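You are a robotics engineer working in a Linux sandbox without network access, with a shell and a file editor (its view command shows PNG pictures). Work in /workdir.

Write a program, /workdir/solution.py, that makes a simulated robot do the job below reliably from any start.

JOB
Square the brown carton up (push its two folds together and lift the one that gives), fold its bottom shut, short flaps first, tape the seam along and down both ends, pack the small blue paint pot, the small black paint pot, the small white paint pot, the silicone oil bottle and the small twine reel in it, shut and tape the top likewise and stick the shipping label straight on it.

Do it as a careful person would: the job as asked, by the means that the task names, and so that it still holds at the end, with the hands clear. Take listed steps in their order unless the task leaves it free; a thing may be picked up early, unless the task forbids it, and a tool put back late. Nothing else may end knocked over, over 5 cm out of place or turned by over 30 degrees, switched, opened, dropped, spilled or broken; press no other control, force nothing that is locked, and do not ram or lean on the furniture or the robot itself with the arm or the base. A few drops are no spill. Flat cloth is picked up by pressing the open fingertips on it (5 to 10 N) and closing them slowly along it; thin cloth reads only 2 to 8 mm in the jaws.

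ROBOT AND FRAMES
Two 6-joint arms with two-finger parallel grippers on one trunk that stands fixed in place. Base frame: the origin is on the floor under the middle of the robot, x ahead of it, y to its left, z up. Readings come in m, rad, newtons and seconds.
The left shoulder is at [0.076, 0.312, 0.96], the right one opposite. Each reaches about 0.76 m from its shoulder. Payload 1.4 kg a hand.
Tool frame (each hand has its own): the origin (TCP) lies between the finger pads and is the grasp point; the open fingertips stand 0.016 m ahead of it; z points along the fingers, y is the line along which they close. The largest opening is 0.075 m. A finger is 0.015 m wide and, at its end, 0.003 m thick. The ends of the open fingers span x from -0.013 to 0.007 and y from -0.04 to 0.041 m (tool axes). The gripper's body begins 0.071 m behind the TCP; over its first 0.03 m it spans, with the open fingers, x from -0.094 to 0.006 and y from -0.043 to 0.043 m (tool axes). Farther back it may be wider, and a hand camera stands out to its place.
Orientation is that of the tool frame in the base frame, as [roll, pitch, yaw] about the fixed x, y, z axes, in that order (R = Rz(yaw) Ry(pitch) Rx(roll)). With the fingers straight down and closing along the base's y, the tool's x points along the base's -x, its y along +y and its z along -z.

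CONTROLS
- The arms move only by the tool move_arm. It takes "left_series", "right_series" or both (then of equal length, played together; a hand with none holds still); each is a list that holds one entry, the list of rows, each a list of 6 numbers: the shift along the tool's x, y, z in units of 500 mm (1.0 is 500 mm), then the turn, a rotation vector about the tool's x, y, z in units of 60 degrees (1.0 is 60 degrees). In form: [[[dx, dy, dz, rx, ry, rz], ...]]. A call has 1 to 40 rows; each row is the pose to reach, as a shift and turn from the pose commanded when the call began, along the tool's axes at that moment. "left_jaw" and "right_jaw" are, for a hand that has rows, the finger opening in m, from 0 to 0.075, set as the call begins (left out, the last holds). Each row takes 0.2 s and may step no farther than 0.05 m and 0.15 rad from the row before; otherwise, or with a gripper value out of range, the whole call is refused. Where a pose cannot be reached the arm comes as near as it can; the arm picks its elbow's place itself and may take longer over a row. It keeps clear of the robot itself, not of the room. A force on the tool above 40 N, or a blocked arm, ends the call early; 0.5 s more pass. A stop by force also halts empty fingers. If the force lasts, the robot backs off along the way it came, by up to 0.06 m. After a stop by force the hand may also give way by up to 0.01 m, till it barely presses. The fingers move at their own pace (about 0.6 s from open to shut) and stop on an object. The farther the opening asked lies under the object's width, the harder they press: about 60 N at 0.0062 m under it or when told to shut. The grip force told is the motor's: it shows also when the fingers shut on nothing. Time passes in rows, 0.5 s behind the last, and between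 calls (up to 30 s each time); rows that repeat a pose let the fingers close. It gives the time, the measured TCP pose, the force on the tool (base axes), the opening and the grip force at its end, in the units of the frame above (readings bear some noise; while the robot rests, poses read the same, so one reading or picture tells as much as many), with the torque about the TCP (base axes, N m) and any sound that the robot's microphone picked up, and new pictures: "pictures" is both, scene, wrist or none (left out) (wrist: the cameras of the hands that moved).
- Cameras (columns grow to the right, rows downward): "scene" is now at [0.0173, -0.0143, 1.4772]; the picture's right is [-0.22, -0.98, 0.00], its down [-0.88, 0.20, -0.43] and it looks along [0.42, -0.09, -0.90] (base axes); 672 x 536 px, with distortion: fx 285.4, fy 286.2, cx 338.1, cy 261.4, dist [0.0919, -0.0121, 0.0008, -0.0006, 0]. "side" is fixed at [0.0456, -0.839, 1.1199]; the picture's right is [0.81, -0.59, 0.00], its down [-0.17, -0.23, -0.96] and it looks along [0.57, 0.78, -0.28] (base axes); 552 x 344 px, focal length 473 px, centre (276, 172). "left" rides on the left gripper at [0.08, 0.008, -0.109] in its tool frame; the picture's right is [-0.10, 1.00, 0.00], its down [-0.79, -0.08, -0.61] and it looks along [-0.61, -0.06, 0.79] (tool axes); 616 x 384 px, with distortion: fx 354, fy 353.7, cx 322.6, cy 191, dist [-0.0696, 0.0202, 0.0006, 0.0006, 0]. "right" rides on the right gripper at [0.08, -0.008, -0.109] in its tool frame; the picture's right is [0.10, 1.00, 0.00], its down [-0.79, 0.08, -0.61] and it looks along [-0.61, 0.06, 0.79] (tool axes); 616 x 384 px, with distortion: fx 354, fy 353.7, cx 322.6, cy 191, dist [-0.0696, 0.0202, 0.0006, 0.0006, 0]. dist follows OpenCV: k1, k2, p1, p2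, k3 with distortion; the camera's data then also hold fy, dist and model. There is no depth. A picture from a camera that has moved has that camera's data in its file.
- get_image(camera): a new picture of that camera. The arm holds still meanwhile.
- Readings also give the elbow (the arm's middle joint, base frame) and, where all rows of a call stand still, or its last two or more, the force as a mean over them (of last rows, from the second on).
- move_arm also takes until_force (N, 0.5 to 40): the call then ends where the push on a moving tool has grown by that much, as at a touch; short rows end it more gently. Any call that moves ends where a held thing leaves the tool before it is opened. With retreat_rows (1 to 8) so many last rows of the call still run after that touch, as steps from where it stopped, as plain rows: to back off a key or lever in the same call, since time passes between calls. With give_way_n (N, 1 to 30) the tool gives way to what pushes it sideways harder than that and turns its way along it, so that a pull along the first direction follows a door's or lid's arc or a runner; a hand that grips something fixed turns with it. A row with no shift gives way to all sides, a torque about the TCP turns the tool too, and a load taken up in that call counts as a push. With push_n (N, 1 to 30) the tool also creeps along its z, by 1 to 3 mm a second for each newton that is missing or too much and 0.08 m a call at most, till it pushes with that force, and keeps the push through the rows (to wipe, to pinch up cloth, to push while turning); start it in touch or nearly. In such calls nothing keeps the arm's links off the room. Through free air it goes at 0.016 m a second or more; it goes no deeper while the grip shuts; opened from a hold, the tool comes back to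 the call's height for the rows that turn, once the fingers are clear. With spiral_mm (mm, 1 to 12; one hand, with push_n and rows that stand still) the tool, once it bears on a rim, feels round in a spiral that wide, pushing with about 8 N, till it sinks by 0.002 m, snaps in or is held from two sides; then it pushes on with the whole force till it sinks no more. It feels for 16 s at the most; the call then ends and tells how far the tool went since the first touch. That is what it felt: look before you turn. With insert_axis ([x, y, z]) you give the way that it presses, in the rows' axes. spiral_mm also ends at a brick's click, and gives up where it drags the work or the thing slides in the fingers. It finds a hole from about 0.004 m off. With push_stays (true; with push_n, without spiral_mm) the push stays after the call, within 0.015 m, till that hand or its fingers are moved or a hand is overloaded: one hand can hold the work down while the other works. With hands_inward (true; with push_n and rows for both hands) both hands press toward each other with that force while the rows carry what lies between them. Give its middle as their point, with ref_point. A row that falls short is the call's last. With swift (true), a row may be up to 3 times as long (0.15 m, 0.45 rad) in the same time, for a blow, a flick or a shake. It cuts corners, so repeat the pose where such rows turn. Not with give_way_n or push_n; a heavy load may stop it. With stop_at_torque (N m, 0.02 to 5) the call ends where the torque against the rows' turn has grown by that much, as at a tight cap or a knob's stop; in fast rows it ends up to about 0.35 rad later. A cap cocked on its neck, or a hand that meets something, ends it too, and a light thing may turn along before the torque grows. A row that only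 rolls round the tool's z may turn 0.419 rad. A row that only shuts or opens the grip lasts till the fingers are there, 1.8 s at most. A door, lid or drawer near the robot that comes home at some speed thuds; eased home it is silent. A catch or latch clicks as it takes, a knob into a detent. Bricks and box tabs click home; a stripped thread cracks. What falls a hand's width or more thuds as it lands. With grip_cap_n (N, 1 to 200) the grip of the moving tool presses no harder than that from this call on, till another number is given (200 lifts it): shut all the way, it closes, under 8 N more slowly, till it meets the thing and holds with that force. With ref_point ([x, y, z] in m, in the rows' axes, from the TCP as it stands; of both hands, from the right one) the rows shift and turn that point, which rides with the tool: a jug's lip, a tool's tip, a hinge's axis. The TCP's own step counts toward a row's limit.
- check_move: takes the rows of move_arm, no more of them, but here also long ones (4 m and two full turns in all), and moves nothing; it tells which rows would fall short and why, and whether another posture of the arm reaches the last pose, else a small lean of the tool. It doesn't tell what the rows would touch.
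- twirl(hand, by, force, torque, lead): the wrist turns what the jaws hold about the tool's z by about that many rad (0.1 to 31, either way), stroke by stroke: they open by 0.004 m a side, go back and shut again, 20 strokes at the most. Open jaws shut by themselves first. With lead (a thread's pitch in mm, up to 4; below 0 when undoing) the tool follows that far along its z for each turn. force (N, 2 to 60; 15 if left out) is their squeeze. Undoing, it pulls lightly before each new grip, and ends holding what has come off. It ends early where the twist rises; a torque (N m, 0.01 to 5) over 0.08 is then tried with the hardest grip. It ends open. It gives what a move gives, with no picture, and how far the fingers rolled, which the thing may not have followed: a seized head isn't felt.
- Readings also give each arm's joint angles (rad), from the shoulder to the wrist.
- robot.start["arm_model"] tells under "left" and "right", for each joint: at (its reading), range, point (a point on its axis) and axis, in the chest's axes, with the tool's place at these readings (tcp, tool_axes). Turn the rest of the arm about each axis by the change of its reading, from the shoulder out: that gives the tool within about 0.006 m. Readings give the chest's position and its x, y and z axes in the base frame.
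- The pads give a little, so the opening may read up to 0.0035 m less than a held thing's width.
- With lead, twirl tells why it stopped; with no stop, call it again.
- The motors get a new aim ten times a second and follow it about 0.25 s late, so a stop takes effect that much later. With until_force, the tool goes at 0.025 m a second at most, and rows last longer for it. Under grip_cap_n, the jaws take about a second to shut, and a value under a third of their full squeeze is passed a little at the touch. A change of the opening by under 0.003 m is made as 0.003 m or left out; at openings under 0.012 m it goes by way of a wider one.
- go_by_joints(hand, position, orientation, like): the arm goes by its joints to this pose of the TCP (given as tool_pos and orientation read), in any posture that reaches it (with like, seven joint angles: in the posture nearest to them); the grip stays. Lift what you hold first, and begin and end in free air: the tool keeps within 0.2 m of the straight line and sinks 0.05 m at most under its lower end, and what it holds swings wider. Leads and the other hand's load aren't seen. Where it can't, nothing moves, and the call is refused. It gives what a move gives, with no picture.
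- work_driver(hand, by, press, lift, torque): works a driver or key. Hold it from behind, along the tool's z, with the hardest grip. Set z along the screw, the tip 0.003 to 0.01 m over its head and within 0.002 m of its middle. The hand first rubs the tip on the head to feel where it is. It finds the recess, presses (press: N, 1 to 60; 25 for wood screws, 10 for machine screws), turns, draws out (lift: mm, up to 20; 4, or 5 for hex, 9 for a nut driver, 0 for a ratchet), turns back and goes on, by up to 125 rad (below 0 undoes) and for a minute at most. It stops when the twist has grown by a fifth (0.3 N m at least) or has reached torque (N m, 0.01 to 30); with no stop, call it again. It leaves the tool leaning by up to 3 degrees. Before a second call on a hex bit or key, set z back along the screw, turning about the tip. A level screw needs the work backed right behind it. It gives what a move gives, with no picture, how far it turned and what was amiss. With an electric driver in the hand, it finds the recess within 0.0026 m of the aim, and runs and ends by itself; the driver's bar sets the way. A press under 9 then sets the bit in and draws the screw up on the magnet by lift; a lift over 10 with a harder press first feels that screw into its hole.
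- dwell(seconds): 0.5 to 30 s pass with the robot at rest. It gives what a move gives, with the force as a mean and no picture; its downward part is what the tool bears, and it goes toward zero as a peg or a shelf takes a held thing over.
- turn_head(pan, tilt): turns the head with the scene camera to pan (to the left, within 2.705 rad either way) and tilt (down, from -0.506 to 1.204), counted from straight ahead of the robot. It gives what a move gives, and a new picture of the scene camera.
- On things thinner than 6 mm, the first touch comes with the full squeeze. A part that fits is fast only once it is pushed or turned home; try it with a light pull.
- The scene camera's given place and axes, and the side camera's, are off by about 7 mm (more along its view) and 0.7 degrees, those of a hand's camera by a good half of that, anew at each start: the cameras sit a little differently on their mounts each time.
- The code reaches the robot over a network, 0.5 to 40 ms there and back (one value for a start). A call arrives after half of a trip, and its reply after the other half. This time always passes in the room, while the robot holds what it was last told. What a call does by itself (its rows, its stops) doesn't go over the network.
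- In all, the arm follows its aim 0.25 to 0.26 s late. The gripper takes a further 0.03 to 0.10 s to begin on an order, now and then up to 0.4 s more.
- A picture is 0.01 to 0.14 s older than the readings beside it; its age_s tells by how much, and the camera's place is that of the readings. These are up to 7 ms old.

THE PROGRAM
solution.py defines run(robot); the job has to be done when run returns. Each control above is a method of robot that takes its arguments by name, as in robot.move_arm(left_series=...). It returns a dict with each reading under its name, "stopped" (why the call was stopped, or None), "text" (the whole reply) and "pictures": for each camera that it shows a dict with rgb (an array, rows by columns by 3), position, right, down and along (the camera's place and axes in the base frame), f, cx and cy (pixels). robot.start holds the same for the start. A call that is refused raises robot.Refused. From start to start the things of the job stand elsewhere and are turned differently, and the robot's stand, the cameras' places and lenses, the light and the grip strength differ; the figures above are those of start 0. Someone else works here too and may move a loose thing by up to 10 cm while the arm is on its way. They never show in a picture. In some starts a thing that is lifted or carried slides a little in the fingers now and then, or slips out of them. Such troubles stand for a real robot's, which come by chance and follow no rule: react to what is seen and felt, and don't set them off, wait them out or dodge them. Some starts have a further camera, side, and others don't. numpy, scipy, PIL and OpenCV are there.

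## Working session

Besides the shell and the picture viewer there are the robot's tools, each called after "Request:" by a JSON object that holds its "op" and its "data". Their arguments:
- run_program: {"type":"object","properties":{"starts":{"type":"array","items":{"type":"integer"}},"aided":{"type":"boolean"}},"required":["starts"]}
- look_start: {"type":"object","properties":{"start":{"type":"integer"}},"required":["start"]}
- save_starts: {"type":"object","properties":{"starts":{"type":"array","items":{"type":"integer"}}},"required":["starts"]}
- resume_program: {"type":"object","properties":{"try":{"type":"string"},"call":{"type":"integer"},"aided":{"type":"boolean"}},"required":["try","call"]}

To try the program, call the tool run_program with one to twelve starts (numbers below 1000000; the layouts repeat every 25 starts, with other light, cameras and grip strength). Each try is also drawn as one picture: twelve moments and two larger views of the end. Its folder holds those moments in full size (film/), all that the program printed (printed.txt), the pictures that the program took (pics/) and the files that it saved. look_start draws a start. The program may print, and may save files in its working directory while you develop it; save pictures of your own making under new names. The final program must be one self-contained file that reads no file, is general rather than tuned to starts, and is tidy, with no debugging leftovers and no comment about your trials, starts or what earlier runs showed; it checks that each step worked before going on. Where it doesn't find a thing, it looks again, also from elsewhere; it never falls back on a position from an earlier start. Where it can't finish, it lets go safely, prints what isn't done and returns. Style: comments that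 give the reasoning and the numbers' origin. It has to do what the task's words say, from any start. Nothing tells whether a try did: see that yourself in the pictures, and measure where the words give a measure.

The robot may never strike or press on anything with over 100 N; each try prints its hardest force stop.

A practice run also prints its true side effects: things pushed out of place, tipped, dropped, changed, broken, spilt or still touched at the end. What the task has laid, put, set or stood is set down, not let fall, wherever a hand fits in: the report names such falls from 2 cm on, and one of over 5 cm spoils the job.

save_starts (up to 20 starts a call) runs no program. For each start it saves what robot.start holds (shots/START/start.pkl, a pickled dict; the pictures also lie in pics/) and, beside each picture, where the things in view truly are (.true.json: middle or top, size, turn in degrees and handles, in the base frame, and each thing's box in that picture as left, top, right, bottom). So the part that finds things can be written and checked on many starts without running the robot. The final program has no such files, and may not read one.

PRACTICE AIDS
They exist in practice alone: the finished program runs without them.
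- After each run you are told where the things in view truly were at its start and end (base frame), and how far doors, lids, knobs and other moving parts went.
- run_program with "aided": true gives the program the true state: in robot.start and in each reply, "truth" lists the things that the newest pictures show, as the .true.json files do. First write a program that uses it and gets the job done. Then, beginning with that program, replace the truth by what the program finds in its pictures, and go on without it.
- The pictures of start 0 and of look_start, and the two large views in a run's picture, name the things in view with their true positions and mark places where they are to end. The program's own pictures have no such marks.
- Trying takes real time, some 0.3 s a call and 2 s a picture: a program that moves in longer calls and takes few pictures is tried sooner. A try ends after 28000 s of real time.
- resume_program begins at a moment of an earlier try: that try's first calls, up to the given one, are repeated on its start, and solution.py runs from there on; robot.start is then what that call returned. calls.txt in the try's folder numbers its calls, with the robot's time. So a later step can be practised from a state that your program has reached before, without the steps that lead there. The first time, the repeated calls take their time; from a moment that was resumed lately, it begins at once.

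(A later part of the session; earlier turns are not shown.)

```bash
cd /workdir && for r in 014 015 016 017; do echo "## $r $(wc -l < runs/${r}_start15/solution.py)"; done; tail -32 runs/016_start15/solution.py | cut -c1-230; cat runs/016_start15/out.txt | cut -c1-170 | tail -22
```

```text
## 014 22
## 015 27
## 016 28
## 017 27
import sys; sys.path.insert(0,'/workdir')
from lib import *
from geo import *
def run(robot):
    sys.stdout=open('out.txt','w',buffering=1)
    b=Bot(robot)
    K=T([0.475,-0.122,0.74],Rz(0))
    def tip(p,R): return K@T(p,R)@T([0.003,0,-0.016])
    RL=lambda t:Rx(-t)@Ry(-18)@DOWN
    RR=lambda t:Rx(t)@Ry(-10)@DOWN
    at=[0,0,0.016]
    b.play({'left':b.jpath('left',tip([0,0.118,0.12],RL(20))),'right':b.jpath('right',tip([0,-0.272,0.12],RR(15)))},{'left':0,'right':0})
    for tl,hl,tr,hr in ((25,0,25,0.008),(25,0,25,0.004),(25,0,5,0),(5,0,5,0),(5,0,25,0.006),(25,0.004,25,0.008),(14,0,14,0),(25,0,-5,0),(35,0,40,0)):
        b.look('scene'); c=b.truth['brown carton']; K=T([*c['centre'][:2],0.74],Rz(c['yaw']+90)); carton(b,None)
        b.both([tip([0,0.122,0.04],RL(tl)),tip([0,0.12,-0.002],RL(tl))],[tip([0,-0.274,0.04],RR(tr)),tip([0,-0.272,-0.004],RR(tr))],v=0.02)
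        z0={h:app(b.pose(h),[-0.003,0,0.016])[2]-0.74 for h in HANDS}
        ML=tip([0,0.115,z0['left']+hl],RL(tl)); MR=tip([0,-0.267,z0['right']+hr],RR(tr))
        if hl: b.line('left',moved(ML,[0,0,0.01])); settle(b,'left',ML,2)
        if hr: b.line('right',moved(MR,[0,0,0.01])); settle(b,'right',MR,2)
        print('trial',tl,hl,tr,hr,'z0',z0)
        for F,up in ((5,0),(9,0),(11,0.005),(13,0.01),(15,0.015),(17,0.02),(17,0.04)):
            r=b.both([pressed('left',moved(ML,[0,-0.012,0]),[0,-F,0 if hl else -2],at)],[pressed('right',moved(MR,[0,0.012,up]),[0,F,0 if (up or hr) else -1],at)],v=0.012,w=0.05)
            P={h:app(inv(K)@b.pose(h),[-0.003,0,0.016]) for h in HANDS}; g=P['left'][1]-P['right'][1]
            print('   ',F,up,'gap %.1f'%(g*1000),'z %.1f %.1f'%((P['left'][2]-z0['left'])*1000,(P['right'][2]-z0['right'])*1000),b.r['right_ft_force'])
            if g<0.35 or r['stopped']: break
        carton(b)
        b.both([tip([0,0.115,0.0],RL(tl))],[tip([0,-0.27,0.02],RR(tr))],v=0.015)
        b.both([tip([0,0.122,0.04],RL(tl))],[tip([0,-0.28,0.06],RR(tr))],v=0.015)
trial 5 0 25 0.006 z0 {'left': np.float64(0.009078374690404067), 'right': np.float64(0.005858596868361876)}
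    5 0 gap 350.1 z 1.8 6.9 [1.0, -6.4, 0.8]
    9 0 gap 346.4 z 2.5 7.1 [-0.5, -8.7, -0.1]
   carton [0.477, -0.082, 0.743] -97.0 0 fbf=0.0 lbf=0.0 rbf=-0.0 ltf=0.0 rtf=-0.0 bw=178.0 lw=2.0 rw=2.0
   carton [0.475, -0.082, 0.742] -98.0 0 fbf=0.0 lbf=0.0 rbf=-0.0 ltf=0.0 rtf=-0.0 bw=178.0 lw=2.0 rw=2.0
trial 25 0.004 25 0.008 z0 {'left': np.float64(0.017108307496124575), 'right': np.float64(0.005617422747970835)}
    5 0 gap 319.0 z 18.8 10.6 [1.6, -2.0, 0.5]
   carton [0.484, -0.062, 0.742] -100.0 0 fbf=0.0 lbf=0.0 rbf=-0.0 ltf=0.0 rtf=-0.0 bw=178.0 lw=2.0 rw=2.0
   carton [0.484, -0.061, 0.742] -99.0 0 fbf=0.0 lbf=0.0 rbf=-0.0 ftf=0.0 ltf=0.0 rtf=-0.0 bw=178.0 lw=2.0 rw=2.0
trial 14 0 14 0 z0 {'left': np.float64(0.015501361846560369), 'right': np.float64(0.0032802245958731824)}
    5 0 gap 353.0 z -1.0 0.5 [0.6, -5.9, 3.4]
    9 0 gap 349.3 z 0.4 0.6 [0.2, -10.4, 1.8]
   carton [0.485, -0.06, 0.743] -100.0 1 fbf=0.0 lbf=0.0 rbf=-0.0 ltf=0.0 rtf=-0.0 bw=178.0 lw=2.0 rw=2.0
   carton [0.482, -0.06, 0.742] -101.0 0 fbf=0.0 lbf=0.0 rbf=-0.0 ltf=0.0 rtf=0.0 bw=178.0 lw=2.0 rw=2.0
trial 25 0 -5 0 z0 {'left': np.float64(0.026792127734510562), 'right': np.float64(0.002056855000978297)}
    5 0 gap 325.1 z 8.5 -0.5 [-0.4, -2.3, -0.2]
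   carton [0.476, -0.037, 0.742] -100.0 0 lbf=0.0 rbf=-0.0 ftf=0.1 ltf=0.0 rtf=0.0 bw=178.0 lw=2.0 rw=2.0
   carton [0.476, -0.037, 0.742] -100.0 0 fbf=-0.0 lbf=0.0 rbf=-0.0 ftf=0.1 ltf=0.0 rtf=0.0 bw=178.0 lw=2.0 rw=2.0
  STOP stopped in row 10 (right hand): the force on the tool passed its limit at 40 N (the readings are from after the stop); the commanded pose is now the measured one
trial 35 0 40 0 z0 {'left': np.float64(0.035142154050990304), 'right': np.float64(0.0112631862863668)}
    5 0 gap 336.9 z -2.1 -2.1 [0.8, -3.3, -0.7]
   carton [0.473, -0.025, 0.742] -100.0 0 fbf=-0.0 lbf=0.0 rbf=-0.0 ltf=0.0 rtf=0.0 bw=178.0 lw=2.0 rw=2.0
```

```bash
cd /workdir && grep -c "bbf=-" runs/0[23]*/out.txt | grep -v ":0" | tr '\n' ' '; for r in runs/02[2-9]* runs/03[0-1]*; do echo "$r: $(grep -o 'carton \[[^]]*\] [-0-9.]* [0-9]*' $r/out.txt | tail -1)"; done
```

```text
runs/030_start15/out.txt:7 runs/022_start15: carton [0.501, -0.146, 0.742] -99.0 0
runs/023_start15: carton [0.486, -0.104, 0.742] -93.0 0
runs/024_start15: carton [0.492, -0.036, 0.745] -100.0 1
runs/025_start15: carton [0.476, -0.141, 0.742] -99.0 0
runs/026_start15: carton [0.581, -0.122, 0.742] -124.0 0
runs/027_start15: carton [0.464, -0.091, 0.813] -93.0 36
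runs/028_start15: 
runs/029_start15: 
runs/030_start15: carton [0.409, -0.153, 0.862] -86.0 71
runs/031_start15: 
```

```bash
cd /workdir && tail -22 runs/030_start15/solution.py | cut -c1-230; cat runs/030_start15/out.txt | sed 's/[a-z]*f=-\?0.[0-9]* //g' | cut -c1-150 | tail -16;  tail -12 runs/031_start15/solution.py | cut -c1-230; head -8 runs/031_start15/out.txt | cut -c1-150
```

```text
from lib import *
from plan import *
from s7 import lying,standing,tumble
def pose(e,yaw,a,tilt,roll=-90,L=0.232):
    # e: pivot edge (far lower edge when lying)
    p=np.array([*e,TABLE])+Rz(yaw)@Ry(a)@[-L,0,0.157]
    return T(p,aim(yaw,tilt,roll))
if 0:
  for roll in (90,-90):
    for x0,y0,x1 in ((0.62,-0.18,0.37),(0.58,-0.3,0.40),(0.58,-0.18,0.33)):
        print(roll,[round(float(ik('right',pose((x,y0),yaw,a,t,roll))[1]),2) for x,yaw,a,t in ((x0,0,0,68),(x0,0,20,68),(x1+0.03,5,50,38),(x1,10,66,24),(x1,10,90,24))])
def run(robot):
    sys.stdout=open('out.txt','w',buffering=1)
    b=Bot(robot); restore(b); h='right'
    W=ITEMS15+[solid(lying(0.494,-0.178,-1,-1))]
    P=pose((0.621,-0.185),-1,0,66)
    travel(b,h,moved(P,[-0.06,0,0.008]),W,jaw=0.06); b.line(h,P); b.look('side'); b.grip(h,0,3); b.show(h); carton(b); b.look('side')
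    for x,yaw,a,t in ((0.6,0,20,68),(0.45,5,45,42),(0.37,10,66,24)):
        b.line(h,pose((x,-0.19),yaw,a,t),v=0.03); b.show(h); carton(b); b.look('side')
    b.grip(h,0.03); carton(b); b.look('side')
    b.line(h,*[pose((0.37,-0.19),10,a,24) for a in (78,90)],v=0.02); carton(b); b.look('side')
    b.line(h,b.cmd[h]@T([0,0,-0.06]),jaw=0.06); carton(b); b.look('side')
restored from /workdir/runs/024_start15/log.pkl
[3] t62.5  right p [ 0.385 -0.189  0.914] err [-4.1 -8.  16.7] [-2.3 -3.3 -1.9] F [-0.2, -1.2, 3.2] o 0.0028 51.0 
   carton [0.5, -0.166, 0.745] -97.0 2 bbf=-16.6 bw=103.4 lw=76.6 rw=76.6
[4] t63.6  right p [ 0.427 -0.193  0.962] err [-8.5 -2.7 -5. ] [-1.8  0.8 -0.1] F [-0.3, 0.4, -2.2] o 0.0028 51.1 
   carton [0.495, -0.163, 0.777] -94.0 16 bbf=-5.0 bw=101.1 lw=78.9 rw=78.9
[5] t65.0  right p [ 0.391 -0.196  1.017] err [-5.9 -0.9  1.7] [-1.1 -0.8  0.6] F [0.2, 0.1, -0.9] o 0.0028 51.2 
   carton [0.381, -0.167, 0.818] -89.0 38 bbf=-6.8 bw=101.2 lw=78.8 rw=78.8
[6] t66.2  right p [ 0.421 -0.18   1.03 ] err [ 2.4  1.3 14.2] [ 0.9 -4.3 -1.2] F [0.0, -0.3, 0.3] o 0.0028 50.6 
   carton [0.364, -0.155, 0.836] -87.0 50 bbf=-8.4 bw=101.2 lw=78.8 rw=78.8
   carton [0.361, -0.155, 0.832] -86.0 47 bbf=-3.1 bw=101.3 lw=78.7 rw=78.7
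   carton [0.401, -0.154, 0.859] -86.0 68 bw=100.4 lw=79.6 rw=79.6
   carton [0.409, -0.153, 0.862] -86.0 71 bw=100.5 lw=79.5 rw=79.5
    b.swing('left',T([0.35,0.25,1.05],aim(-30,30)))
    C=ctruth(b); g=T([0,-HL,0.253-0.025],aim(0,22))
    travel(b,h,C@g@T([0,0,-0.07]),[box(C@T([0,0,0.126]),[0.16,0.215,0.253])],jaw=0.06); b.line(h,C@g); b.grip(h,0,3); b.show(h); ctruth(b)
    D=T([0.42,-0.18,TABLE],Rz(15))
    b.line(h,moved(C@g,UP*0.015),moved(D@g,UP*0.015),D@g,v=0.03); b.show(h); ctruth(b)
    b.grip(h,0.05); b.line(h,D@g@T([0,0,-0.08])); C=ctruth(b); b.look('side')
    def arc(a,R=0.055,s=-1): return C@tipat([0,s*(HL-R*np.sin(np.radians(a))),0.177+R*np.cos(np.radians(a))],aim(45,25,45))
    b.line(h,moved(arc(-35),UP*0.08),arc(-35),jaw=0)
    for m in (20,60,90,120,145):
        b.line(h,*[arc(a) for a in np.linspace(-10,m,8)],v=0.02); b.show(h); ctruth(b); b.look('side')
        b.line(h,*[arc(a) for a in np.linspace(m,-20,8)],v=0.02); ctruth(b)
    b.line(h,moved(arc(-20),UP*0.1)); robot.dwell(seconds=20); ctruth(b); b.look('side')
restored from /workdir/runs/030_start15/log.pkl
   C [ 0.557 -0.155  0.916] 4 lw=79.5 rw=79.5
```

```bash
cd /workdir && cat fold.py | cut -c1-260; echo ------; tail -n +3 runs/050_start15/solution.py | cut -c1-260; cat runs/050_start15/out.txt | sed 's/  */ /g' | cut -c1-170 | head -40
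```

```text
from lib import *
from plan import *
L,R_='left','right'
FL=0.078
def on(C,H,side,a,R,at,r,s=0,gap=0.002): return T(app(hinge(C,H,side,a),[gap,s,r]),R)@T(-np.array(at))
def press_edge(C,H,side,a,R,toe,along,d=0.018,s=0):
    """the finger's side bears on the flap's edge d from the toe, till the flap lies along it and the toe takes over"""
    toe=np.array(toe); Hn=hinge(C,H,side,a); v=Hn[:3,:3].T@R@unit(along)*d
    if v[0]<0: return on(C,H,side,a,R,toe+unit(along)*d,FL,s,0)
    v0=hinge(C,H,side,0)[:3,:3].T@R@unit(along)*d
    return on(C,H,side,a,R,toe,FL-np.hypot(v0[0],v0[2]),s-v0[1],0)
def clear(b,h,Ms,o,obst,tag=''):
    Q=np.array([ik(h,M)[0] for M in Ms]); D=dense(o); D=D[D[:,2]<-0.008]
    c=np.array([distance(app(M,D),obst).min() for M in Ms])
    g=other(h); A,ra=body(g,ik(g,b.pose(g))[0],b.r[g+'_opening']); B,rb=body(h,Q,o)
    k=min((cdist(A[0],x)-ra[:,None]-rb).min() for x in B)
    print(f'   {tag}: joints {min(ik(h,M)[1] for M in Ms):.2f} card {c.min()*1000:.0f}@{c.argmin()} other {k*1000:.0f}'); return Ms
def crease_poses(C,H,side,fwd,x,lean0=35,r=0.056):
    k=SIDES[side][0][1]; toe=np.array([-0.003,-k*0.0405,0.016]); along=np.array([0,-k*0.34,-1])
    R=lambda lean:C[:3,:3]@Rx(k*lean)@aim(0,fwd)
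    s=-k*x
    A=[press_edge(C,H,side,a,R(lean0),toe,along,FL-r,s) for a in range(0,57,8)]
    B=[on(C,H,side,a,R(np.interp(a,[56,110],[lean0,0])),toe,r,s,0) for a in range(64,129,8)]
    return A+B,[T(app(C,[x,k*(HL-0.003),H-0.036]),R(0))@T([0.003,0,-0.016])]
def crease(b,h,H,end,side,fwd=10,x=-0.02,goal=None):
    C=ctruth(b,end); A,B=crease_poses(C,H,side,fwd,x); longs=plates(C,H,dict(near=0,far=0))[-4:]
    travel(b,h,moved(A[0],UP*0.04),[stand_box(C,H+FL)],jaw=0.075,margin=0.015)
    clear(b,h,A,0.075,longs,side); clear(b,h,B,0.01,longs,side)
    servo(b,h,[moved(A[0],UP*0.012)]+A[:8],cap=9); ctruth(b,end); b.look('side')
    servo(b,h,A[8:],cap=12); ctruth(b,end); b.look('side')
    for u in (0.25,0.5,0.75,1): servo(b,h,[blend(A[-1],B[0],u)],cap=12,jaw=0.075-0.068*u); ctruth(b,end)
    if goal is not None:
        b.grip(h,0.0,grip_cap_n=15); C=ctruth(b,end); g=inv(C)@b.pose(h); servo(b,h,[blend(C,goal,u)@g for u in (0.3,0.6,1,1)],cap=6); ctruth(b,end); b.grip(h,0.0,grip_cap_n=200)
    b.show(h); b.look('side')
    b.line(h,b.pose(h),jaw=0.03,hold=1)
    M=b.pose(h); b.line(h,moved(M,UP*0.02),jaw=0.06,v=0.01); b.line(h,moved(M,UP*0.14),v=0.02); ctruth(b,end); b.look('side')
TIPS=np.array([[x,y,0.016] for x in (-0.012,0.006) for y in (-0.003,0.003)])
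BASE=np.array([[x,y,-0.04] for x in (-0.058,0.006) for y in (-0.018,0.018)])
def profile(C,H,side,R):
    """seen along the hinge: the finger's edge that faces the flap (toe, direction, angle from upright)"""
    N=hinge(C,H,side,0)[:3,:3].T@R; E=(BASE-TIPS)@N.T; ang=np.degrees(np.arctan2(-E[:,0],E[:,2])); i=ang.argmax()
    return TIPS[i],(BASE-TIPS)[i]/np.hypot(E[i,0],E[i,2]),ang[i]
def long_poses(C,H,side,R,s,top=104,r=0.056):
    toe,e,ang=profile(C,H,side,R); d=FL-r; out=[]
    for a in list(range(0,top,8))+[top]:
        if a<ang: out.append(on(C,H,side,a,R,toe+e*d,FL,s+(hinge(C,H,side,0)[:3,:3].T@R@e*d)[1],0))
        else: out.append(on(C,H,side,a,R,toe,r,s,0))
    return out
def long_search(h,C,H,side,ang,n=4):
    res=[]; obst=plates(C,H,ang)[1:]; obst=[o for o in plates(C,H,ang)]
    for hd,t,r in itertools.product(range(-150,151,15),range(10,81,10),range(-120,121,30)):
        R=aim(hd,t,r); a=profile(C,H,side,R)[2]
        if not 50<a<75: continue
        Ms=long_poses(C,H,side,R,0); m=min(ik(h,M)[1] for M in (moved(Ms[0],UP*0.03),Ms[-1]))
        if m<0.1: continue
        c=min(distance(app(M,DENSE[DENSE[:,2]<-0.02]),obst).min() for M in Ms[::3]+Ms[-1:])
        res.append((min(m,0.3)+20*min(c,0.02)-abs(a-62)/100,hd,t,r,round(a),round(m,2),round(c*1000)))
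    res.sort(key=lambda x:-x[0]); return [tuple(float(v) for v in x[1:]) for x in res[:n]]
def fold_long(b,h,H,end,side,R,s=0,top=104):
    C=ctruth(b,end); A=long_poses(C,H,side,C[:3,:3]@R,s,top)
    travel(b,h,moved(A[0],UP*0.035),[stand_box(C,H+FL)],jaw=0,margin=0.015)
    clear(b,h,A,0,plates(C,H,{}),side)
    servo(b,h,[moved(A[0],UP*0.012)]+A[:8],cap=10); ctruth(b,end); b.look('side')
    servo(b,h,A[8:]+A[-1:],cap=18); ctruth(b,end); b.look('side')
    b.line(h,A[-1],A[8],moved(A[5],UP*0.06),v=0.02)
def hold_poses(C,H,y,R): return [(T(app(C,[0,y,H+0.002+0.054*np.cos(np.radians(a))]),C[:3,:3]@R)@T(-HEEL),2*(HW-0.054*np.sin(np.radians(a)))-0.003) for a in (45,55,65,75,85,91)]
def capture(b,H,end,y=0.05,R=aim(-90,45)):
    C=ctruth(b,end); P=hold_poses(C,H,y,R)
    travel(b,L,moved(P[0][0],UP*0.05),[stand_box(C,H+0.06)],jaw=0.075,margin=0.015)
    clear(b,L,[p[0] for p in P],0.06,plates(C,H,{}),'hold'); servo(b,L,[moved(P[0][0],UP*0.02)]); b.look('left')
    for M,o in P: servo(b,L,[M],cap=14,jaw=min(o,0.075))
    ctruth(b,end); b.look('side'); b.show(L)
def hold_right(b,H,end):
    C=ctruth(b,end); R0=C[:3,:3]@aim(-40,17,-120); R1=C[:3,:3]@aim(35,18,-55)
    A=long_poses(C,H,'right',R0,0.035,88); A+=[on(C,H,'right',a,blend(T(R=R0),T(R=R1),u)[:3,:3],[0,0,0.016],0.056,0.035,0) for a,u in ((92,0.5),(96,1))]
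    travel(b,R_,moved(A[0],UP*0.03),[stand_box(C,H+FL)],jaw=0,margin=0.015)
    clear(b,R_,A,0,plates(C,H,dict(near=0,far=0))[-4:],'hold right')
    servo(b,R_,[moved(A[0],UP*0.012)]+A[:8],cap=9); ctruth(b,end); b.look('side')
    servo(b,R_,A[8:],cap=12); ctruth(b,end); b.look('side')

def fold_far(b,H,end):
    C=ctruth(b,end); R0=C[:3,:3]@aim(-10,38,-90); R1=C[:3,:3]@aim(-10,20,-90)
    A=long_poses(C,H,'far',R0,0,56); toe=profile(C,H,'far',R0)[0]; A+=[on(C,H,'far',a,blend(T(R=R0),T(R=R1),(a-56)/36)[:3,:3],toe,0.05,0,0) for a in (65,74,83,92,92)]
    travel(b,R_,moved(A[0],UP*0.035),[stand_box(C,H+FL)],jaw=0,margin=0.015)
    servo(b,R_,[moved(A[0],UP*0.012)]+A[:8],cap=10); ctruth(b,end)
    servo(b,R_,A[8:],cap=18); ctruth(b,end); b.look('side')
    b.line(R_,A[-1],A[8],moved(A[5],UP*0.06),v=0.02)
------
def run(robot):
    sys.stdout=open('out.txt','w',buffering=1)
    b=Bot(robot); restore(b); H=0.101; end='top'; h=R_
    b.head(-0.35,1.0)
    crease(b,R_,H,end,'left',10,-0.033,T([0.47,-0.225,0.74],Rz(4)))
    hold_right(b,H,end)
    fold_long(b,L,H,end,'near',aim(-80,52,-90),-0.045,92)
    b.line(R_,moved(b.pose(R_),[0,-0.02,0.12])); travel(b,L,T([0.3,0.2,0.98],aim(0,20)),[stand_box(ctruth(b,end),0.18)])
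    fold_far(b,H,end); C=ctruth(b,end); boxes=[stand_box(C,0.18)]; travel(b,R_,T([0.33,-0.5,0.98],aim(0,20)),boxes)
    capture(b,H,end,0.06,aim(-78,52))
    G=gun_truth(b); print([round(ik(h,moved(G@GG,UP*z))[1],2) for z in (0,0.08)])
    gun_pick(b,G,GG,boxes); b.line(h,loaded(h,moved(G@GG,UP*0.12),GG),v=0.02)
    C=ctruth(b,end); u=C[:3,1]; A=lambda y,z,al,g:gun_at(app(C,[0,y,z]),u,al)@g
    travel(b,h,loaded(h,A(-0.16,H+0.01,0,GG),GG),[stand_box(C,H)],load=gun_load(GG),margin=0.02); servo(b,h,[A(-0.16,H+0.01,0,GG)]*2,cap=12); g=true_grip(b,GG)
    servo(b,h,[A(-0.15,H+0.01,0,g)]*2,cap=12); g=true_grip(b,g); b.look('left'); b.look('right'); b.look('side')
NOT RESTORED
 C [ 0.447 -0.185 0.844] -9 bb=89.9 rb=89.7 rw=87.5
 left: joints 0.69 card 16@16 other 374
 left: joints 0.73 card 14@0 other 384
 r off [ 0. -3. -1.] F [1.1, 0.6, 5.5]
 C [ 0.445 -0.203 0.84 ] -9 bb=89.8 fb=89.4 lb=89.7 lt=44.2 lw=87.5
 r off [-9. -8. -4.] F [-1.4, -3.7, 3.8]
 C [ 0.445 -0.203 0.844] -8 bb=89.8 fb=89.4 lb=89.7 rb=89.7 lt=141.6 lw=87.5 rw=87.5
 r off [-2. 2. -3.] F [-1.3, -2.8, 1.2]
 C [ 0.448 -0.188 0.844] -12 bb=89.8 fb=89.4 lb=89.7 rb=89.7 lt=143.8 lw=87.5
 r off [-0. 4. -2.] F [-2.4, -3.1, 1.8]
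 C [ 0.449 -0.176 0.844] -15 bb=89.7 fb=89.4 lb=89.7 rb=89.7 lt=141.7 lw=87.5
 r off [ 3. 5. -1.] F [0.5, -0.2, 0.2]
 C [ 0.45 -0.172 0.844] -16 bb=89.7 fb=89.4 lb=89.7 rb=89.7 lt=148.1 lw=87.5
 r off [ 5. 7. -1.] F [-0.3, 0.6, 1.8]
 C [ 0.45 -0.177 0.844] -16 bb=89.7 fb=89.4 lb=89.7 rb=89.7 lt=172.0 lw=87.5
 C [ 0.45 -0.177 0.844] -16 bb=89.7 fb=89.4 lb=89.7 rb=89.7 lt=172.0 lw=87.5
 r off [ 1. -2. -0.] F [0.1, 2.2, 0.4]
 C [ 0.47 -0.228 0.843] 3 bb=89.7 fb=89.4 lb=89.7 rb=89.7 lt=172.0 lw=87.5
[29] t631.2 right p [ 0.415 -0.133 0.819] err [7.8 3.8 4.7] [ 0.6 -1.1 -1.4] F [2.2, 2.0, 1.6] o 0.0073 35.7 
 C [ 0.471 -0.228 0.84 ] 3 bb=89.6 lb=89.7 lt=102.8 lw=87.5 rw=87.5
 C [ 0.471 -0.228 0.84 ] 3 bb=89.6 lb=89.7 lt=102.8 lw=87.5 rw=87.5
 hold right: joints 0.54 card 12@11 other 477
 r off [ 4. 3. -6.] F [-0.1, -0.6, 3.9]
 C [ 0.471 -0.225 0.84 ] 3 bb=89.6 lb=89.7 rb=89.7 lt=102.7 rt=52.5 rw=87.5
 r off [-1. 8. -3.] F [1.2, -0.6, 3.7]
 C [ 0.469 -0.221 0.84 ] 3 bb=89.6 lb=89.7 rb=89.7 lt=102.7 rt=101.0 lw=87.5 rw=87.5
 C [ 0.469 -0.221 0.84 ] 3 bb=89.6 lb=89.7 rb=89.7 lt=102.7 rt=101.0 lw=87.5 rw=87.5
 near: joints 0.75 card 19@12 other 32
 l off [-16. -1. -3.] F [-3.4, 1.2, 6.3]
 C [ 0.469 -0.221 0.84 ] 3 bb=89.5 lb=89.7 bt=63.9 lt=102.6 rt=100.8 lw=87.5 rw=87.5
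 l off [ 5. -5. 14.] F [-0.4, 2.4, 12.1]
 C [ 0.472 -0.221 0.84 ] 2 bb=89.6 lb=89.7 bt=90.6 lt=102.6 rt=100.5 lw=87.5 rw=87.5
 C [ 0.472 -0.221 0.84 ] 2 bb=89.6 lb=89.7 bt=50.4 lt=102.6 rt=88.8 lw=87.5 rw=87.5
 C [ 0.472 -0.221 0.84 ] 2 bb=89.6 lb=89.7 bt=50.4 lt=102.6 rt=88.8 lw=87.5 rw=87.5
 r off [-5. -3. -4.] F [2.6, 0.0, 5.7]
 C [ 0.462 -0.222 0.84 ] 6 bb=89.6 lb=89.7 bt=50.4 ft=56.2 lt=102.6 rt=88.8 lw=87.5 rw=87.5
 r off [-3. -0. -1.] F [-0.1, -0.1, 5.5]
 C [ 0.463 -0.222 0.84 ] 6 bb=89.6 lb=89.7 bt=50.4 ft=89.0 lt=102.6 rt=89.6 lw=87.5 rw=87.5
 C [ 0.463 -0.222 0.84 ] 5 bb=89.6 lb=89.7 bt=50.3 ft=46.2 lt=102.6 rt=88.7 lw=87.5 rw=87.5
```

```bash
cd /workdir && grep -n "^def \|^class \|^    def \|^Roll\.\|^[A-Z_a-z]*=" tape.py | cut -c1-110; grep -n "def gun_at" -A8 geo.py | cut -c1-220; grep -n "def hinge" -A3 plan.py | cut -c1-200
```

```text
2:GG=gun_grip(15,1,0.02)
3:GUN_BALLS=np.array([[x,y,0,r] for x,y,r in ((-0.04,0,0.025),(0,0,0.025),(0.04,0,0.025),(0.125,0.028,0.058),(
4:def gun_load(g): return np.c_[app(inv(g),GUN_BALLS[:,:3]),GUN_BALLS[:,3]]
5:def gun_pick(b,G,g,boxes):
7:def tape_path(C,H):
10:def roller(b,C,GG,tag=""):
13:def true_grip(b,g):
19:def lean_on(b,h,M,n,F,at,weight=0,sink=0.004,**kw):
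29:def crops(b): b.look('side')
30:RR=0.012
31:def seam(H,drop=0.058,step=0.01,wide=0.012):
39:def tape_run(b,C,g,path,F,off,tag=''):
47:FRIC=np.array([0.4,1.1,0.7,0.07,0.06,0.07])
48:def torque(h,q,F,at): 
50:class Lean:
51:    def __init__(s,b,h,g): s.b=b; s.h=h; s.g=g; s.bias=np.zeros(3); s.off=np.zeros(3); s.q=ik(h,b.pose(h))[
52:    def step(s,G,n,F,follow=0.02):
59:def tape_run(ln,C,path,F):
66:class Roll:
68:    def __init__(s,b,C,g): s.b=b; s.C=C; s.g=g; s.at=app(inv(g),ROLLER); s.bias=np.zeros(3); s.q=ik(R_,b.po
69:    def where(s): return app(inv(s.C),app(s.b.pose(R_),s.at))
70:    def step(s,t,ds,F,al):
78:    def corner(s,t0,F0,F1,al):
85:def under(b,C,H,g):
94:def strip_start(r,H):
101:class Roll:
103:    def __init__(s,b,C,g): s.b=b; s.C=C; s.g=g; s.at=app(inv(g),ROLLER); s.bias=np.zeros(3); s.q=ik(R_,b.p
104:    def where(s): return app(inv(s.C),app(s.b.pose(R_),s.at))
105:    def to(s,y,z,t,F,al):
114:def strip_start(r,H):
125:def strip_end(r,H,al,F=3):
44:def gun_at(c,u,al):
45-    a=np.radians(al); x=-UP*np.cos(a)-u*np.sin(a); y=-u*np.cos(a)+UP*np.sin(a)
46-    R=np.c_[x,y,np.cross(x,y)]; return T(c-R@ROLLER,R)
47-def loaded(h,M,g): return pressed(h,M,[0,0,GUN_W],app(inv(g),GUN_COM))
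48-HL,HW,HH,FLAP=0.1055,0.078,0.0505,0.076
49-def carton_boxes(C,top=0,bottom=0):
50-    """carton frame: x along the seam's normal (width), y along the seam, z from bottom to top; walls and straight flaps as thin plates"""
51-    z0=-HH-(FLAP if bottom==0 else 0); z1=HH+(FLAP if top==0 else 0); m=(z0+z1)/2; hgt=z1-z0
52-    return [box(C@T([s*HW,0,m]),[0.003,2*HL,hgt]) for s in (1,-1)]+[box(C@T([0,s*HL,m]),[2*HW,0.003,hgt]) for s in (1,-1)]
97:def hinge(C,H,side,a):
98-    """frame on the flap: origin mid hinge, z along the flap, x its outer normal"""
99-    n,d,_=SIDES[side]; return C@T(n*d+UP*H,axes(UP,n)@Ry(-a))
100-def plates(C,H,ang):
```

```bash
cd /workdir && cat pack.py | cut -c1-260; echo; tail -n +3 runs/066_start15/solution.py | cut -c1-240
```

```text
from turn import *
ITEMS=['small blue paint pot','small black paint pot','small white paint pot','small twine reel','silicone oil bottle']
TALL=dict(zip(ITEMS,(0.06,0.06,0.06,0.052,0.074))); WIDE=dict(zip(ITEMS,(0.044,0.044,0.044,0.044,0.032)))
GUNBOX=box(T([0.43,-0.64,0.77],Rz(23)),[0.33,0.14,0.07])
def items(b,say=True):
    b.truth={}; b.look('scene'); t={n:b.truth[n] for n in ITEMS if n in b.truth}
    if say: print('   ',*[(n.split()[1],*v['centre'],v.get('tilt')) for n,v in t.items()])
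    return {n:np.array(v['centre']) for n,v in t.items()}
def upright(psi,tx,ty=0): return Rz(psi)@Rx(ty)@Ry(-tx)@axes([0,0,-1],[1,0,0])
def top_of(c,n,deep=0.004): return np.r_[c[:2],0.746+TALL[n]-deep]
def radius(h,p): return np.hypot(p[0]-0.06,p[1]+0.3*SIDE[h])
def heading(h,p): return np.degrees(np.arctan2(p[1]+0.3*SIDE[h],p[0]-0.06))
def above(h,M,up):
    for t in range(0,50,3):
        N=moved(M,UP*up); N[:3,:3]=Rz(heading(h,M[:3,3]))@Ry(-t)@Rz(-heading(h,M[:3,3]))@M[:3,:3]
        if ik(h,N)[1]>0.05: return N
    return N
def take(b,h,M,boxes):
    travel(b,h,above(h,M,0.05),boxes,jaw=0.07,margin=0.02); servo(b,h,[above(h,M,0.03)]); b.look(h); servo(b,h,[M,M]); b.grip(h,0,3,grip_cap_n=20); b.show(h); b.look(h); b.line(h,above(h,M,0.09))
LOAD=np.array([[0,0,0.035,0.032]])
def yaw_of(M): return np.degrees(np.arctan2(M[1,0],M[0,0]))
def lean_out(h,p,R,margin=0.1):
    for t in range(0,60,3):
        M=T(p,Rz(heading(h,p))@Ry(-t)@Rz(-heading(h,p))@R)@T(-HEEL)
        if ik(h,M)[1]>margin and ik(h,moved(M,UP*0.02))[1]>0: break
    return M
def servo2(b,Ls,Rs,cap=6):
    for Ms in zip(Ls,Rs):
        P=[]
        for h,M in zip(HANDS,Ms):
            q=ik(h,M)[0]; d=ik(h,b.cmd[h])[0]-ik(h,b.pose(h))[0]; F=np.linalg.lstsq(jac(h,q)[:3].T/KP[:,None],d,rcond=None)[0]
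            P.append([fk(h,np.clip(q+d*min(1,cap/max(np.linalg.norm(F),1e-6)),LO+0.005,HI-0.005))])
        b.both(*P,v=0.015)
def twist(b,C,H,goal,by,boxes):
    y0=yaw_of(C); k=int(np.round((y0-by/2+40)/90)); a0=y0-90*k; d,w=(HW,HL) if k%2==0 else (HL,HW); l=w-0.032; c=[C[:2,3]]; U=np.linspace(0,1,2+int(by/12))
    for u in U[1:]: n=Rz(a0-by*u)[:2,0]; c.append(c[-1]+n*np.clip(n@(goal-c[-1]),-0.008,0.008))
    def at(u,out=0,up=0):
        a=a0-by*u; A=T(np.r_[c[int(round(u*(len(U)-1)))],TABLE+H-0.028+up],Rz(a))
        return tipat(app(A,[-d-0.004-out,l,0]),aim(np.interp(a,[-100,30],[-68,-45]),52,90)),lean_out(R_,app(A,[d+0.011+out,-l,0]),Rz(a)@DOWN)
    P=[at(u) for u in np.linspace(0,1,2+int(by/12))]; print('  twist',round(a0),k,[min(ik(h,p[i])[1] for p in P).round(2) for i,h in enumerate(HANDS)])
    travel(b,R_,at(0,0.025,0.05)[1],boxes+[stand_box(C,H)],jaw=0,margin=0.015); travel(b,L,at(0,0.035)[0],boxes+[stand_box(C,H)],jaw=0,margin=0.015)
    servo2(b,*zip(at(0,0.03),at(0,0.012),*P,P[-1])); b.look('side'); b.show(L); b.show(R_)
    b.both([at(1,0.03)[0],at(1,0.04,0.03)[0]],[at(1,0.02)[1],at(1,0.025,0.06)[1]],v=0.02)

def half_strip(b,H,end,G,boxes):
    h=R_; C=ctruth(b,end); boxes=boxes+[stand_box(C,H)]
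    M=T(app(C,[0,0.075,H+0.003]),C[:3,:3]@aim(-68,37))@T(-HEEL)
    travel(b,h,moved(G@GG,UP*0.08),boxes,jaw=0.06)
    travel(b,L,moved(M,UP*0.03),boxes,jaw=0.045,margin=0.015); servo(b,L,[moved(M,UP*0.01),M]); b.line(L,pressed(L,b.pose(L),-UP*8,HEEL),v=0.01); b.show(L)
    gun_pick(b,G,GG,boxes); b.line(h,loaded(h,moved(G@GG,UP*0.12),GG),v=0.02)
    C=ctruth(b,end); u=C[:3,1]; A=lambda y,z,al,g:gun_at(app(C,[0,y,z]),u,al)@g
    travel(b,h,loaded(h,A(-0.16,H+0.01,0,GG),GG),boxes,load=gun_load(GG),margin=0.02); servo(b,h,[A(-0.16,H+0.01,0,GG)]*2,cap=12); g=true_grip(b,GG); b.look('left')
    servo(b,h,[A(-0.13,H-0.056,0,g)]*2,cap=12); b.look('left'); r=Roll(b,C,g); wall=strip_start(r,H); b.look('left')
    for y in np.arange(wall+0.036,wall+0.065,0.012): r.to(y,r.p[2],90,6,2)
    print(); ctruth(b,end); b.look('left'); b.look('side')
    M=b.pose(L); b.line(L,M,moved(M,[0,0.07,0.015]),v=0.02); b.swing(L,T([0.36,0.25,0.9],aim(-30,45)))
    for y in np.arange(y+0.015,0.04,0.015): r.to(y,r.p[2],90,6,np.interp(y,[-0.05,0.04],[2,15]))
    print(); p=r.p; b.line(h,loaded(h,A(p[1],p[2]+0.03,15,g),g),v=0.015); b.look('side'); b.line(h,loaded(h,A(p[1],p[2]+0.08,10,g),g)); b.look('side'); ctruth(b,end)

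def wring(b,C,H,goal,by,boxes,F=5,s=0.015,l=0.008):
    y0=yaw_of(C); k=int(np.round((y0-by/2+45)/90)); a0=y0-90*k; d=HW if k%2==0 else HL; c0=C[:2,3]
    n=Rz(a0)[:2,0]; c1=c0+n*(n@(goal-c0)); U=np.linspace(0,1,2+int(by/10))
    def at(c,a,out=0,up=0,F=0):
        A=T(np.r_[c,TABLE+H-0.03+up],Rz(a)); n=A[:3,0]
        return (pressed(L,tipat(app(A,[-d-0.004-out,s+l,0]),aim(np.interp(a,[-100,30],[-68,-50]),52,90)),n*F,[0,0,0.016]),
                pressed(R_,lean_out(R_,app(A,[d+0.006+out,s-l,0]),Rz(a)@DOWN),-n*F,HEEL))
    P=[at(c0,a0,F=F),at(c1,a0,F=F)]+[at(c1+(goal-c1)*u,a0-by*u,F=F) for u in U[1:]]
    print('  wring',round(a0),k,[min(ik(h,p[i])[1] for p in P).round(2) for i,h in enumerate(HANDS)])
    travel(b,R_,at(c0,a0,0.028,0.05)[1],boxes+[stand_box(C,H)],jaw=0,margin=0.015); travel(b,L,at(c0,a0,0.035)[0],boxes+[stand_box(C,H)],jaw=0,margin=0.015)
    servo2(b,*zip(at(c0,a0,0.028),at(c0,a0,0.015)))
    b.both([P[0][0]],[P[0][1]],v=0.012); b.look('side'); b.show(L); b.show(R_)
    b.both(*zip(*P[1:]),v=0.015); b.look('side'); b.show(L); b.show(R_); a=a0-by
    b.both(*zip(at(goal,a,0.0),at(goal,a,0.025),at(goal,a,0.03,0.06)),v=0.02)

def run(robot):
    sys.stdout=open('out.txt','w',buffering=1)
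    b=Bot(robot); restore(b); H=0.101; end='top'; h=R_
    C=T([0.466,-0.253,0.74],Rz(6)); boxes=[ITEMS15[1],box(T([0.43,-0.568,0.77],Rz(20)),[0.33,0.14,0.07])]; goal=np.array([0.48,-0.225])
    wring(b,C,H,goal,105,boxes); C=ctruth(b,end)
    wring(b,C,H,np.array([0.465,-0.225]),(yaw_of(C)-5)%180,boxes); C=ctruth(b,end); b.look('side')
    half_strip(b,H,end,T([0.347,-0.615,0.769],Rz(23)),boxes[:1])
```

```bash
cd /workdir && sed -n '47,49p;101,135p' tape.py | cut -c1-260; cat runs/066_start15/out.txt | sed 's/  */ /g' | cut -c1-330 | tail -22
```

```text
FRIC=np.array([0.4,1.1,0.7,0.07,0.06,0.07])
def torque(h,q,F,at): 
    return jac(h,q).T@np.r_[F,np.cross(fk(h,q)[:3,:3]@at,F)]
class Roll:
    """roller in the seam's plane: (y,z) in the carton's frame"""
    def __init__(s,b,C,g): s.b=b; s.C=C; s.g=g; s.at=app(inv(g),ROLLER); s.bias=np.zeros(3); s.q=ik(R_,b.pose(R_))[0]; s.fr=np.zeros(6); s.p=s.where()
    def where(s): return app(inv(s.C),app(s.b.pose(R_),s.at))
    def to(s,y,z,t,F,al):
        b=s.b; n=np.array([0,np.cos(np.radians(t)),-np.sin(np.radians(t))]); R=s.C[:3,:3]
        goal=np.array([0,y,z]); s.bias-=0.4*n*(n@s.bias)
        q=ik(R_,gun_at(app(s.C,goal),R[:,1],al)@s.g)[0]; s.fr+=np.clip(np.abs(q-s.q)/0.008,0,1)*(np.sign(q-s.q)*FRIC*0.8-s.fr); s.q=q
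        tau=torque(R_,q,R@(n*F+s.bias),s.at)+torque(R_,q,UP*GUN_W,app(inv(s.g),GUN_COM))+s.fr
        b.line(R_,fk(R_,np.clip(q+tau/KP,LO+0.005,HI-0.005)),v=0.008)
        s.p=s.where(); e=s.p-goal; s.bias=np.clip(s.bias-80*(e-n*(n@e)),-3,3)
        print(f'({t:.0f} {-(R@n)@(b.force(R_)+UP*GUN_W):.1f}',*np.round(s.p*1000).astype(int),end=') ')
        if np.abs(e).max()>0.04: raise RuntimeError('roller lost')
def strip_start(r,H):
    z=H-0.056; top=H+0.003+RR
    for i in range(3): r.to(min(r.p[1],-0.09),z,0,4,0)
    wall=r.p[1]
    for z in np.arange(z+0.01,H-0.01,0.01): r.to(wall,z,0,4,0); wall=(wall+r.p[1])/2
    print()
    for z in np.arange(H-0.006,top+0.012,0.004):
        r.to(wall,z,0,2.5,0)
        if r.p[2]>top-0.004: break
    for y,t,F in ((0.010,45,2.5),(0.016,60,2.5),(0.021,80,3),(0.026,90,5)): r.to(wall+y,top,t,F,1)
    print(); return wall
def strip_end(r,H,al,F=3):
    top=r.p[2]; y=r.p[1]
    while r.p[2]>top-0.005 and y<0.14: y+=0.004; r.to(y,top,90,5,al)
    y=r.p[1]+0.003; print(); r.to(y,top-0.012,120,3,al); r.to(y,top-0.018,160,2,al); wall=y
    for z in np.arange(top-0.022,H-0.06,-0.008): r.to(max(r.p[1],wall-0.03),z,180,F,al)
    print()
[6] t815.3 right p [ 0.482 -0.311 0.829] err [ 6.8 -21. -2.6] [-3.5 -0.7 -1.8] F [0.5, -4.6, 1.0] o 0.0 39.2 
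 C [ 0.467 -0.227 0.839] -87 bb=89.9 fb=89.9 lb=89.7 bt=90.1 ft=90.1 lt=102.3 rt=89.8 lw=87.5 rw=87.5
 wring 3 -1 [np.float64(0.22), np.float64(0.11)]
[12] t827.5 left p [ 0.338 -0.193 0.816] err [-40.3 -8. -17.7] [ 2.3 4.6 -5.3] F [-7.6, 3.3, 1.3] o 0.0 27.4 
[12] t827.5 right p [ 0.585 -0.221 0.827] err [42.7 -4.1 7.3] [ 0.6 -9.5 -0.9] F [4.8, -0.8, -0.6] o 0.0 38.5 
[13] t831.8 left p [ 0.466 -0.111 0.831] err [ -2.9 17.1 -12.7] [2.9 2.2 2.8] F [-3.7, 6.0, 0.9] o 0.0 27.6 
[13] t831.8 right p [ 0.48 -0.333 0.825] err [ 5.5 -18.5 -4.2] [-3.5 -0.4 -0.8] F [2.3, -4.8, -1.5] o 0.0 39.2 
 C [ 0.451 -0.225 0.839] 10 bb=89.9 fb=89.9 lb=89.7 bt=90.1 ft=90.0 lt=102.3 rt=89.8 lw=87.5 rw=87.5
 C [ 0.451 -0.225 0.839] 10 bb=89.9 fb=89.9 lb=89.7 bt=90.1 ft=90.0 lt=102.3 rt=89.8 lw=87.5 rw=87.5
 l off [ 0. -2. 16.] F [-2.3, 2.8, 10.1]
[19] t843.6 left p [ 0.431 -0.15 0.875] err [ 20.4 -30.1 50.9] [-8.2 -6.5 -0.4] F [0.6, 0.4, 7.9] o 0.0451 0.0 
[23] t847.9 right p [ 0.365 -0.605 0.766] err [2.3 0.9 6.2] [-0.2 -1.2 -0.5] F [-0.5, 1.8, 0.4] o 0.0218 50.5 
 C [ 0.451 -0.225 0.839] 10 bb=89.9 fb=89.9 lb=89.7 bt=90.1 ft=90.0 lt=102.3 rt=89.8 lw=87.5 rw=87.5
 r off [0. 1. 1.] F [0.5, -0.5, -3.8]
 roller true - thought [-23. 16. 1.]
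 r off [ 0. 1. -1.] F [-0.4, -0.4, -3.1]
(0 3.4 -1 -118 43) (0 6.0 2 -116 46) (0 5.2 2 -116 46) (0 4.6 -5 -112 50) (0 3.9 -1 -112 65) (0 4.1 0 -112 75) (0 3.9 0 -112 85) 
(0 2.8 2 -113 96) (0 2.3 1 -113 98) (0 2.0 2 -112 104) (0 2.3 4 -107 111) (0 0.8 3 -95 116) (45 2.5 -5 -79 116) (60 4.1 -4 -84 116) (80 4.8 -3 -99 116) (90 6.0 -3 -98 115) 
(90 6.0 -1 -85 115) (90 6.0 0 -67 115) (90 4.9 0 -51 114) 
 C [ 0.446 -0.223 0.839] 8 bt=90.3 ft=90.0 lt=102.3 rt=90.0 lw=87.5 rw=87.5
(90 4.8 -1 -37 114) (90 5.5 -1 -21 114) (90 3.3 -1 -5 114) (90 5.2 1 3 113) (90 4.9 3 23 113) (90 4.2 3 38 113) 
 C [ 0.446 -0.223 0.839] 8 bt=90.1 ft=90.0 lt=102.3 rt=89.8 lw=87.5 rw=87.5
```

```bash
cd /workdir && grep -n "def flip" -B8 -A24 turn.py | cut -c1-260; tail -n +3 runs/047_start15/solution.py | cut -c1-240; cat runs/047_start15/out.txt | sed 's/  */ /g' | cut -c1-170 | tail -14; tail -n +3 runs/048_start15/solution.py | cut -c1-260
```

```text
1-from tape import *
2-def tips(F,h,R0,pitch,out=0):
3-    s=-SIDE[h]
4-    return [B@T([0,s*(HL+0.004+out),0],Ry(pitch*u)@R0)@T([0.003,0,-0.016]) for B,u in F]
5-def state(b):
6-    b.truth={}; b.look('scene'); t=b.truth
7-    print('   ',{n.split()[2][0]+n.split()[3][0]:tuple(np.round(v['pivot'],3).tolist()) for n,v in t.items() if 'pivot' in v and 'flap' in n and n.split()[2] in('front','back')})
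8:def flip(b,F,boxes,items,force=7,groups=None):
9-    P={}; O={}
10-    for h,opts,pitch in ((R_,[(Ry(p)@aim(g,90,r)) for g in (25,32,40) for p in range(0,40,6) for r in (90,)],70),(L,[(Ry(p)@aim(-g,90,r)) for g in (30,45,60,70) for p in range(0,50,10) for r in (-150,-120,-90,-60,-30,0)],50)):
11-        def sc(R):
12-            Ms=tips(F,h,R,pitch)+tips(F,h,R,pitch,0.035)[::len(F)-1]; q,m=iks(h,Ms); D=dense(0); D=D[D[:,2]<-0.01][::4]
13-            card=min(distance(app(M,D),[box(B,[0.3,2*HL,0.3])]).min() for M,(B,a) in zip(Ms,F))
14-            return min(m.min(),0.2)+10*min(room(h,q,0,[TABLE_BOX]+items).min(),0.025)+10*min(card,0.012)
15-        i=max(range(len(opts)),key=lambda i:sc(opts[i])); v=opts[i]; P[h]=tips(F,h,v,pitch); O[h]=tips(F,h,v,pitch,0.035); print('  ',h,i,round(sc(v),2),iks(h,P[h])[1].min().round(2))
16-    for h in HANDS: travel(b,h,O[h][0],boxes+items,jaw=0,margin=0.02); settle(b,h,O[h][0])
17-    b.both([P[L][0]],[P[R_][0]],v=0.012)
18-    pr=lambda h,i:pressed(h,P[h][i],F[i][0][:3,1]*SIDE[h]*force+UP*0.6,[0,0,0.016])
19-    b.both([pr(L,0)],[pr(R_,0)],v=0.012); b.show(L); b.show(R_); b.look('side')
20-    for I in groups or [(i,) for i in range(1,len(F))]:
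21-        b.both([pr(L,i) for i in I],[pr(R_,i) for i in I],v=0.015,w=0.08); state(b); b.look('side')
22-    b.both([P[L][-1],O[L][-1]],[P[R_][-1],O[R_][-1]],v=0.015); b.both([moved(O[L][-1],UP*0.03)],[moved(O[R_][-1],UP*0.03)]); state(b); b.look('side')
def run(robot):
    sys.stdout=open('out.txt','w',buffering=1)
    b=Bot(robot); restore(b); H=0.177
    C=ctruth(b); at=lambda x,z:T([x,C[1,3],0.74+z],C[:3,:3]); x=C[0,3]-0.025
    F=[(at(x,0.1),0),(at(x,0.135),0.1),(at(x,0.175),0.3),(at(x-0.03,0.175),0.7),(at(x-0.04,0.14),0.85),(at(x,0.125),0.95),(at(x+0.04,0.075),1)]
    flip(b,F,[stand_box(C,H)],ITEMS15[:2])
NOT RESTORED
 C [ 0.467 -0.195 0.916] -1 bb=90.1 fb=89.4 lb=90.0 rb=90.0 lw=87.5
 right 16 0.53 0.29
 left 16 0.57 0.54
 STOP stopped in row 8 (right hand): the force on the tool passed its limit at 40 N (the readings are
[6] t373.3 left p [ 0.43 -0.082 0.857] err [ 17.4 31.5 -15.9] [5.2 0.9 5.4] F [-1.1, 7.2, 0.7] o 0.0 32.2 
[6] t373.3 right p [ 0.425 -0.311 0.843] err [ 12.4 -19.7 -2.7] [-2.4 -0.4 -5.4] F [-0.8, -7.7, 0.3] o 0.0 0.0 
 {'ft': (0.384, -0.186, 0.846), 'fb': (0.398, -0.179, 0.946)}
 {'ft': (0.482, -0.188, 0.876), 'bt': (0.339, -0.183, 0.945), 'fb': (0.438, -0.201, 0.786)}
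 {'ft': (0.446, -0.187, 0.933), 'fb': (0.495, -0.193, 0.844)}
 {'ft': (0.44, -0.19, 0.903), 'fb': (0.483, -0.19, 0.811)}
 {'ft': (0.484, -0.191, 0.88), 'fb': (0.507, -0.188, 0.781)}
 {'ft': (0.53, -0.192, 0.843), 'fb': (0.529, -0.192, 0.742), 'bt': (0.372, -0.176, 0.845)}
 {'ft': (0.527, -0.191, 0.845), 'fb': (0.529, -0.192, 0.744), 'bt': (0.37, -0.175, 0.843)}
def run(robot):
    sys.stdout=open('out.txt','w',buffering=1)
    b=Bot(robot); restore(b); H=0.101
    C=ctruth(b,'top'); cb=[stand_box(C,0.18),GUNBOX,ITEMS15[1]]
    park={L:T([0.3,0.42,0.98],aim(0,20)),R_:T([0.33,-0.45,0.98],aim(0,20))}
    for h in HANDS: travel(b,h,park[h],cb+ITEMS15[:1])
    b.head(-0.1,1.0); P=items(b); spot=np.array([0.40,0.0,0])
    slots=[(0.045,-0.078,12),(-0.045,-0.078,-12),(0.045,-0.008,12),(-0.045,-0.008,-12),(0,-0.043,0)]
    for n,(x,y,ty) in zip(ITEMS,slots):
        p=P.pop(n); others=cb+[box(T(v),[0.046,0.046,TALL[k]]) for k,v in P.items()]; me=lambda:[box(T([p[0],p[1],0.77]),[0.046,0.046,0.07])]
        if radius(R_,p)>0.52:
            M=T(top_of(p,n,0.005),aim(heading(L,p),20)); take(b,L,M,others+me())
            N=T(top_of(spot,n,0.011),aim(heading(L,spot),20)); travel(b,L,moved(N,UP*0.04),others,load=LOAD,margin=0.02); servo(b,L,[moved(N,UP*0.015),N]); b.grip(L,0.07); b.line(L,above(L,N,0.07)); travel(b,L,park[L],others)
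            p=items(b)[n]
        R=max((upright(a,8,t) for a in (-90,-70,-50) for t in (0,4,8,12)),key=lambda R:min(ik(R_,T(top_of(p,n),R))[1],0.1)+0.1*R[2,1]*-np.sign(R[2,1]))
        take(b,R_,T(top_of(p,n),R),others+me())
        C=ctruth(b,'top'); R=C[:3,:3]@upright(-90,10,ty); d=TALL[n]-0.004
        N=T(app(C,[x,y,0.009+0.022*abs(np.sin(np.radians(ty)))])-C[:3,:3]@upright(-90,0,ty)[:,2]*d,R)
        V=T(app(C,[0,min(y,-0.035),N[2,3]-0.74]),C[:3,:3]@upright(-90,10,0))
        way=[above(R_,V,0.18),above(R_,V,0.12),above(R_,V,0.07),above(R_,blend(V,N,0.7),0.035),N]
        clear(b,R_,way,0.05,plates(C,H,dict(left=0,right=0,near=0,far=0)),n)
        travel(b,R_,way[0],[stand_box(C,0.18)]+others[1:],load=LOAD,margin=0.015); servo(b,R_,way[1:]+[N],cap=5); b.look('right'); b.look('side')
        b.grip(R_,WIDE[n]+0.012); b.line(R_,*way[-2::-1],v=0.02); b.look('right'); travel(b,R_,park[R_],cb); items(b)
    ctruth(b,'top')
```

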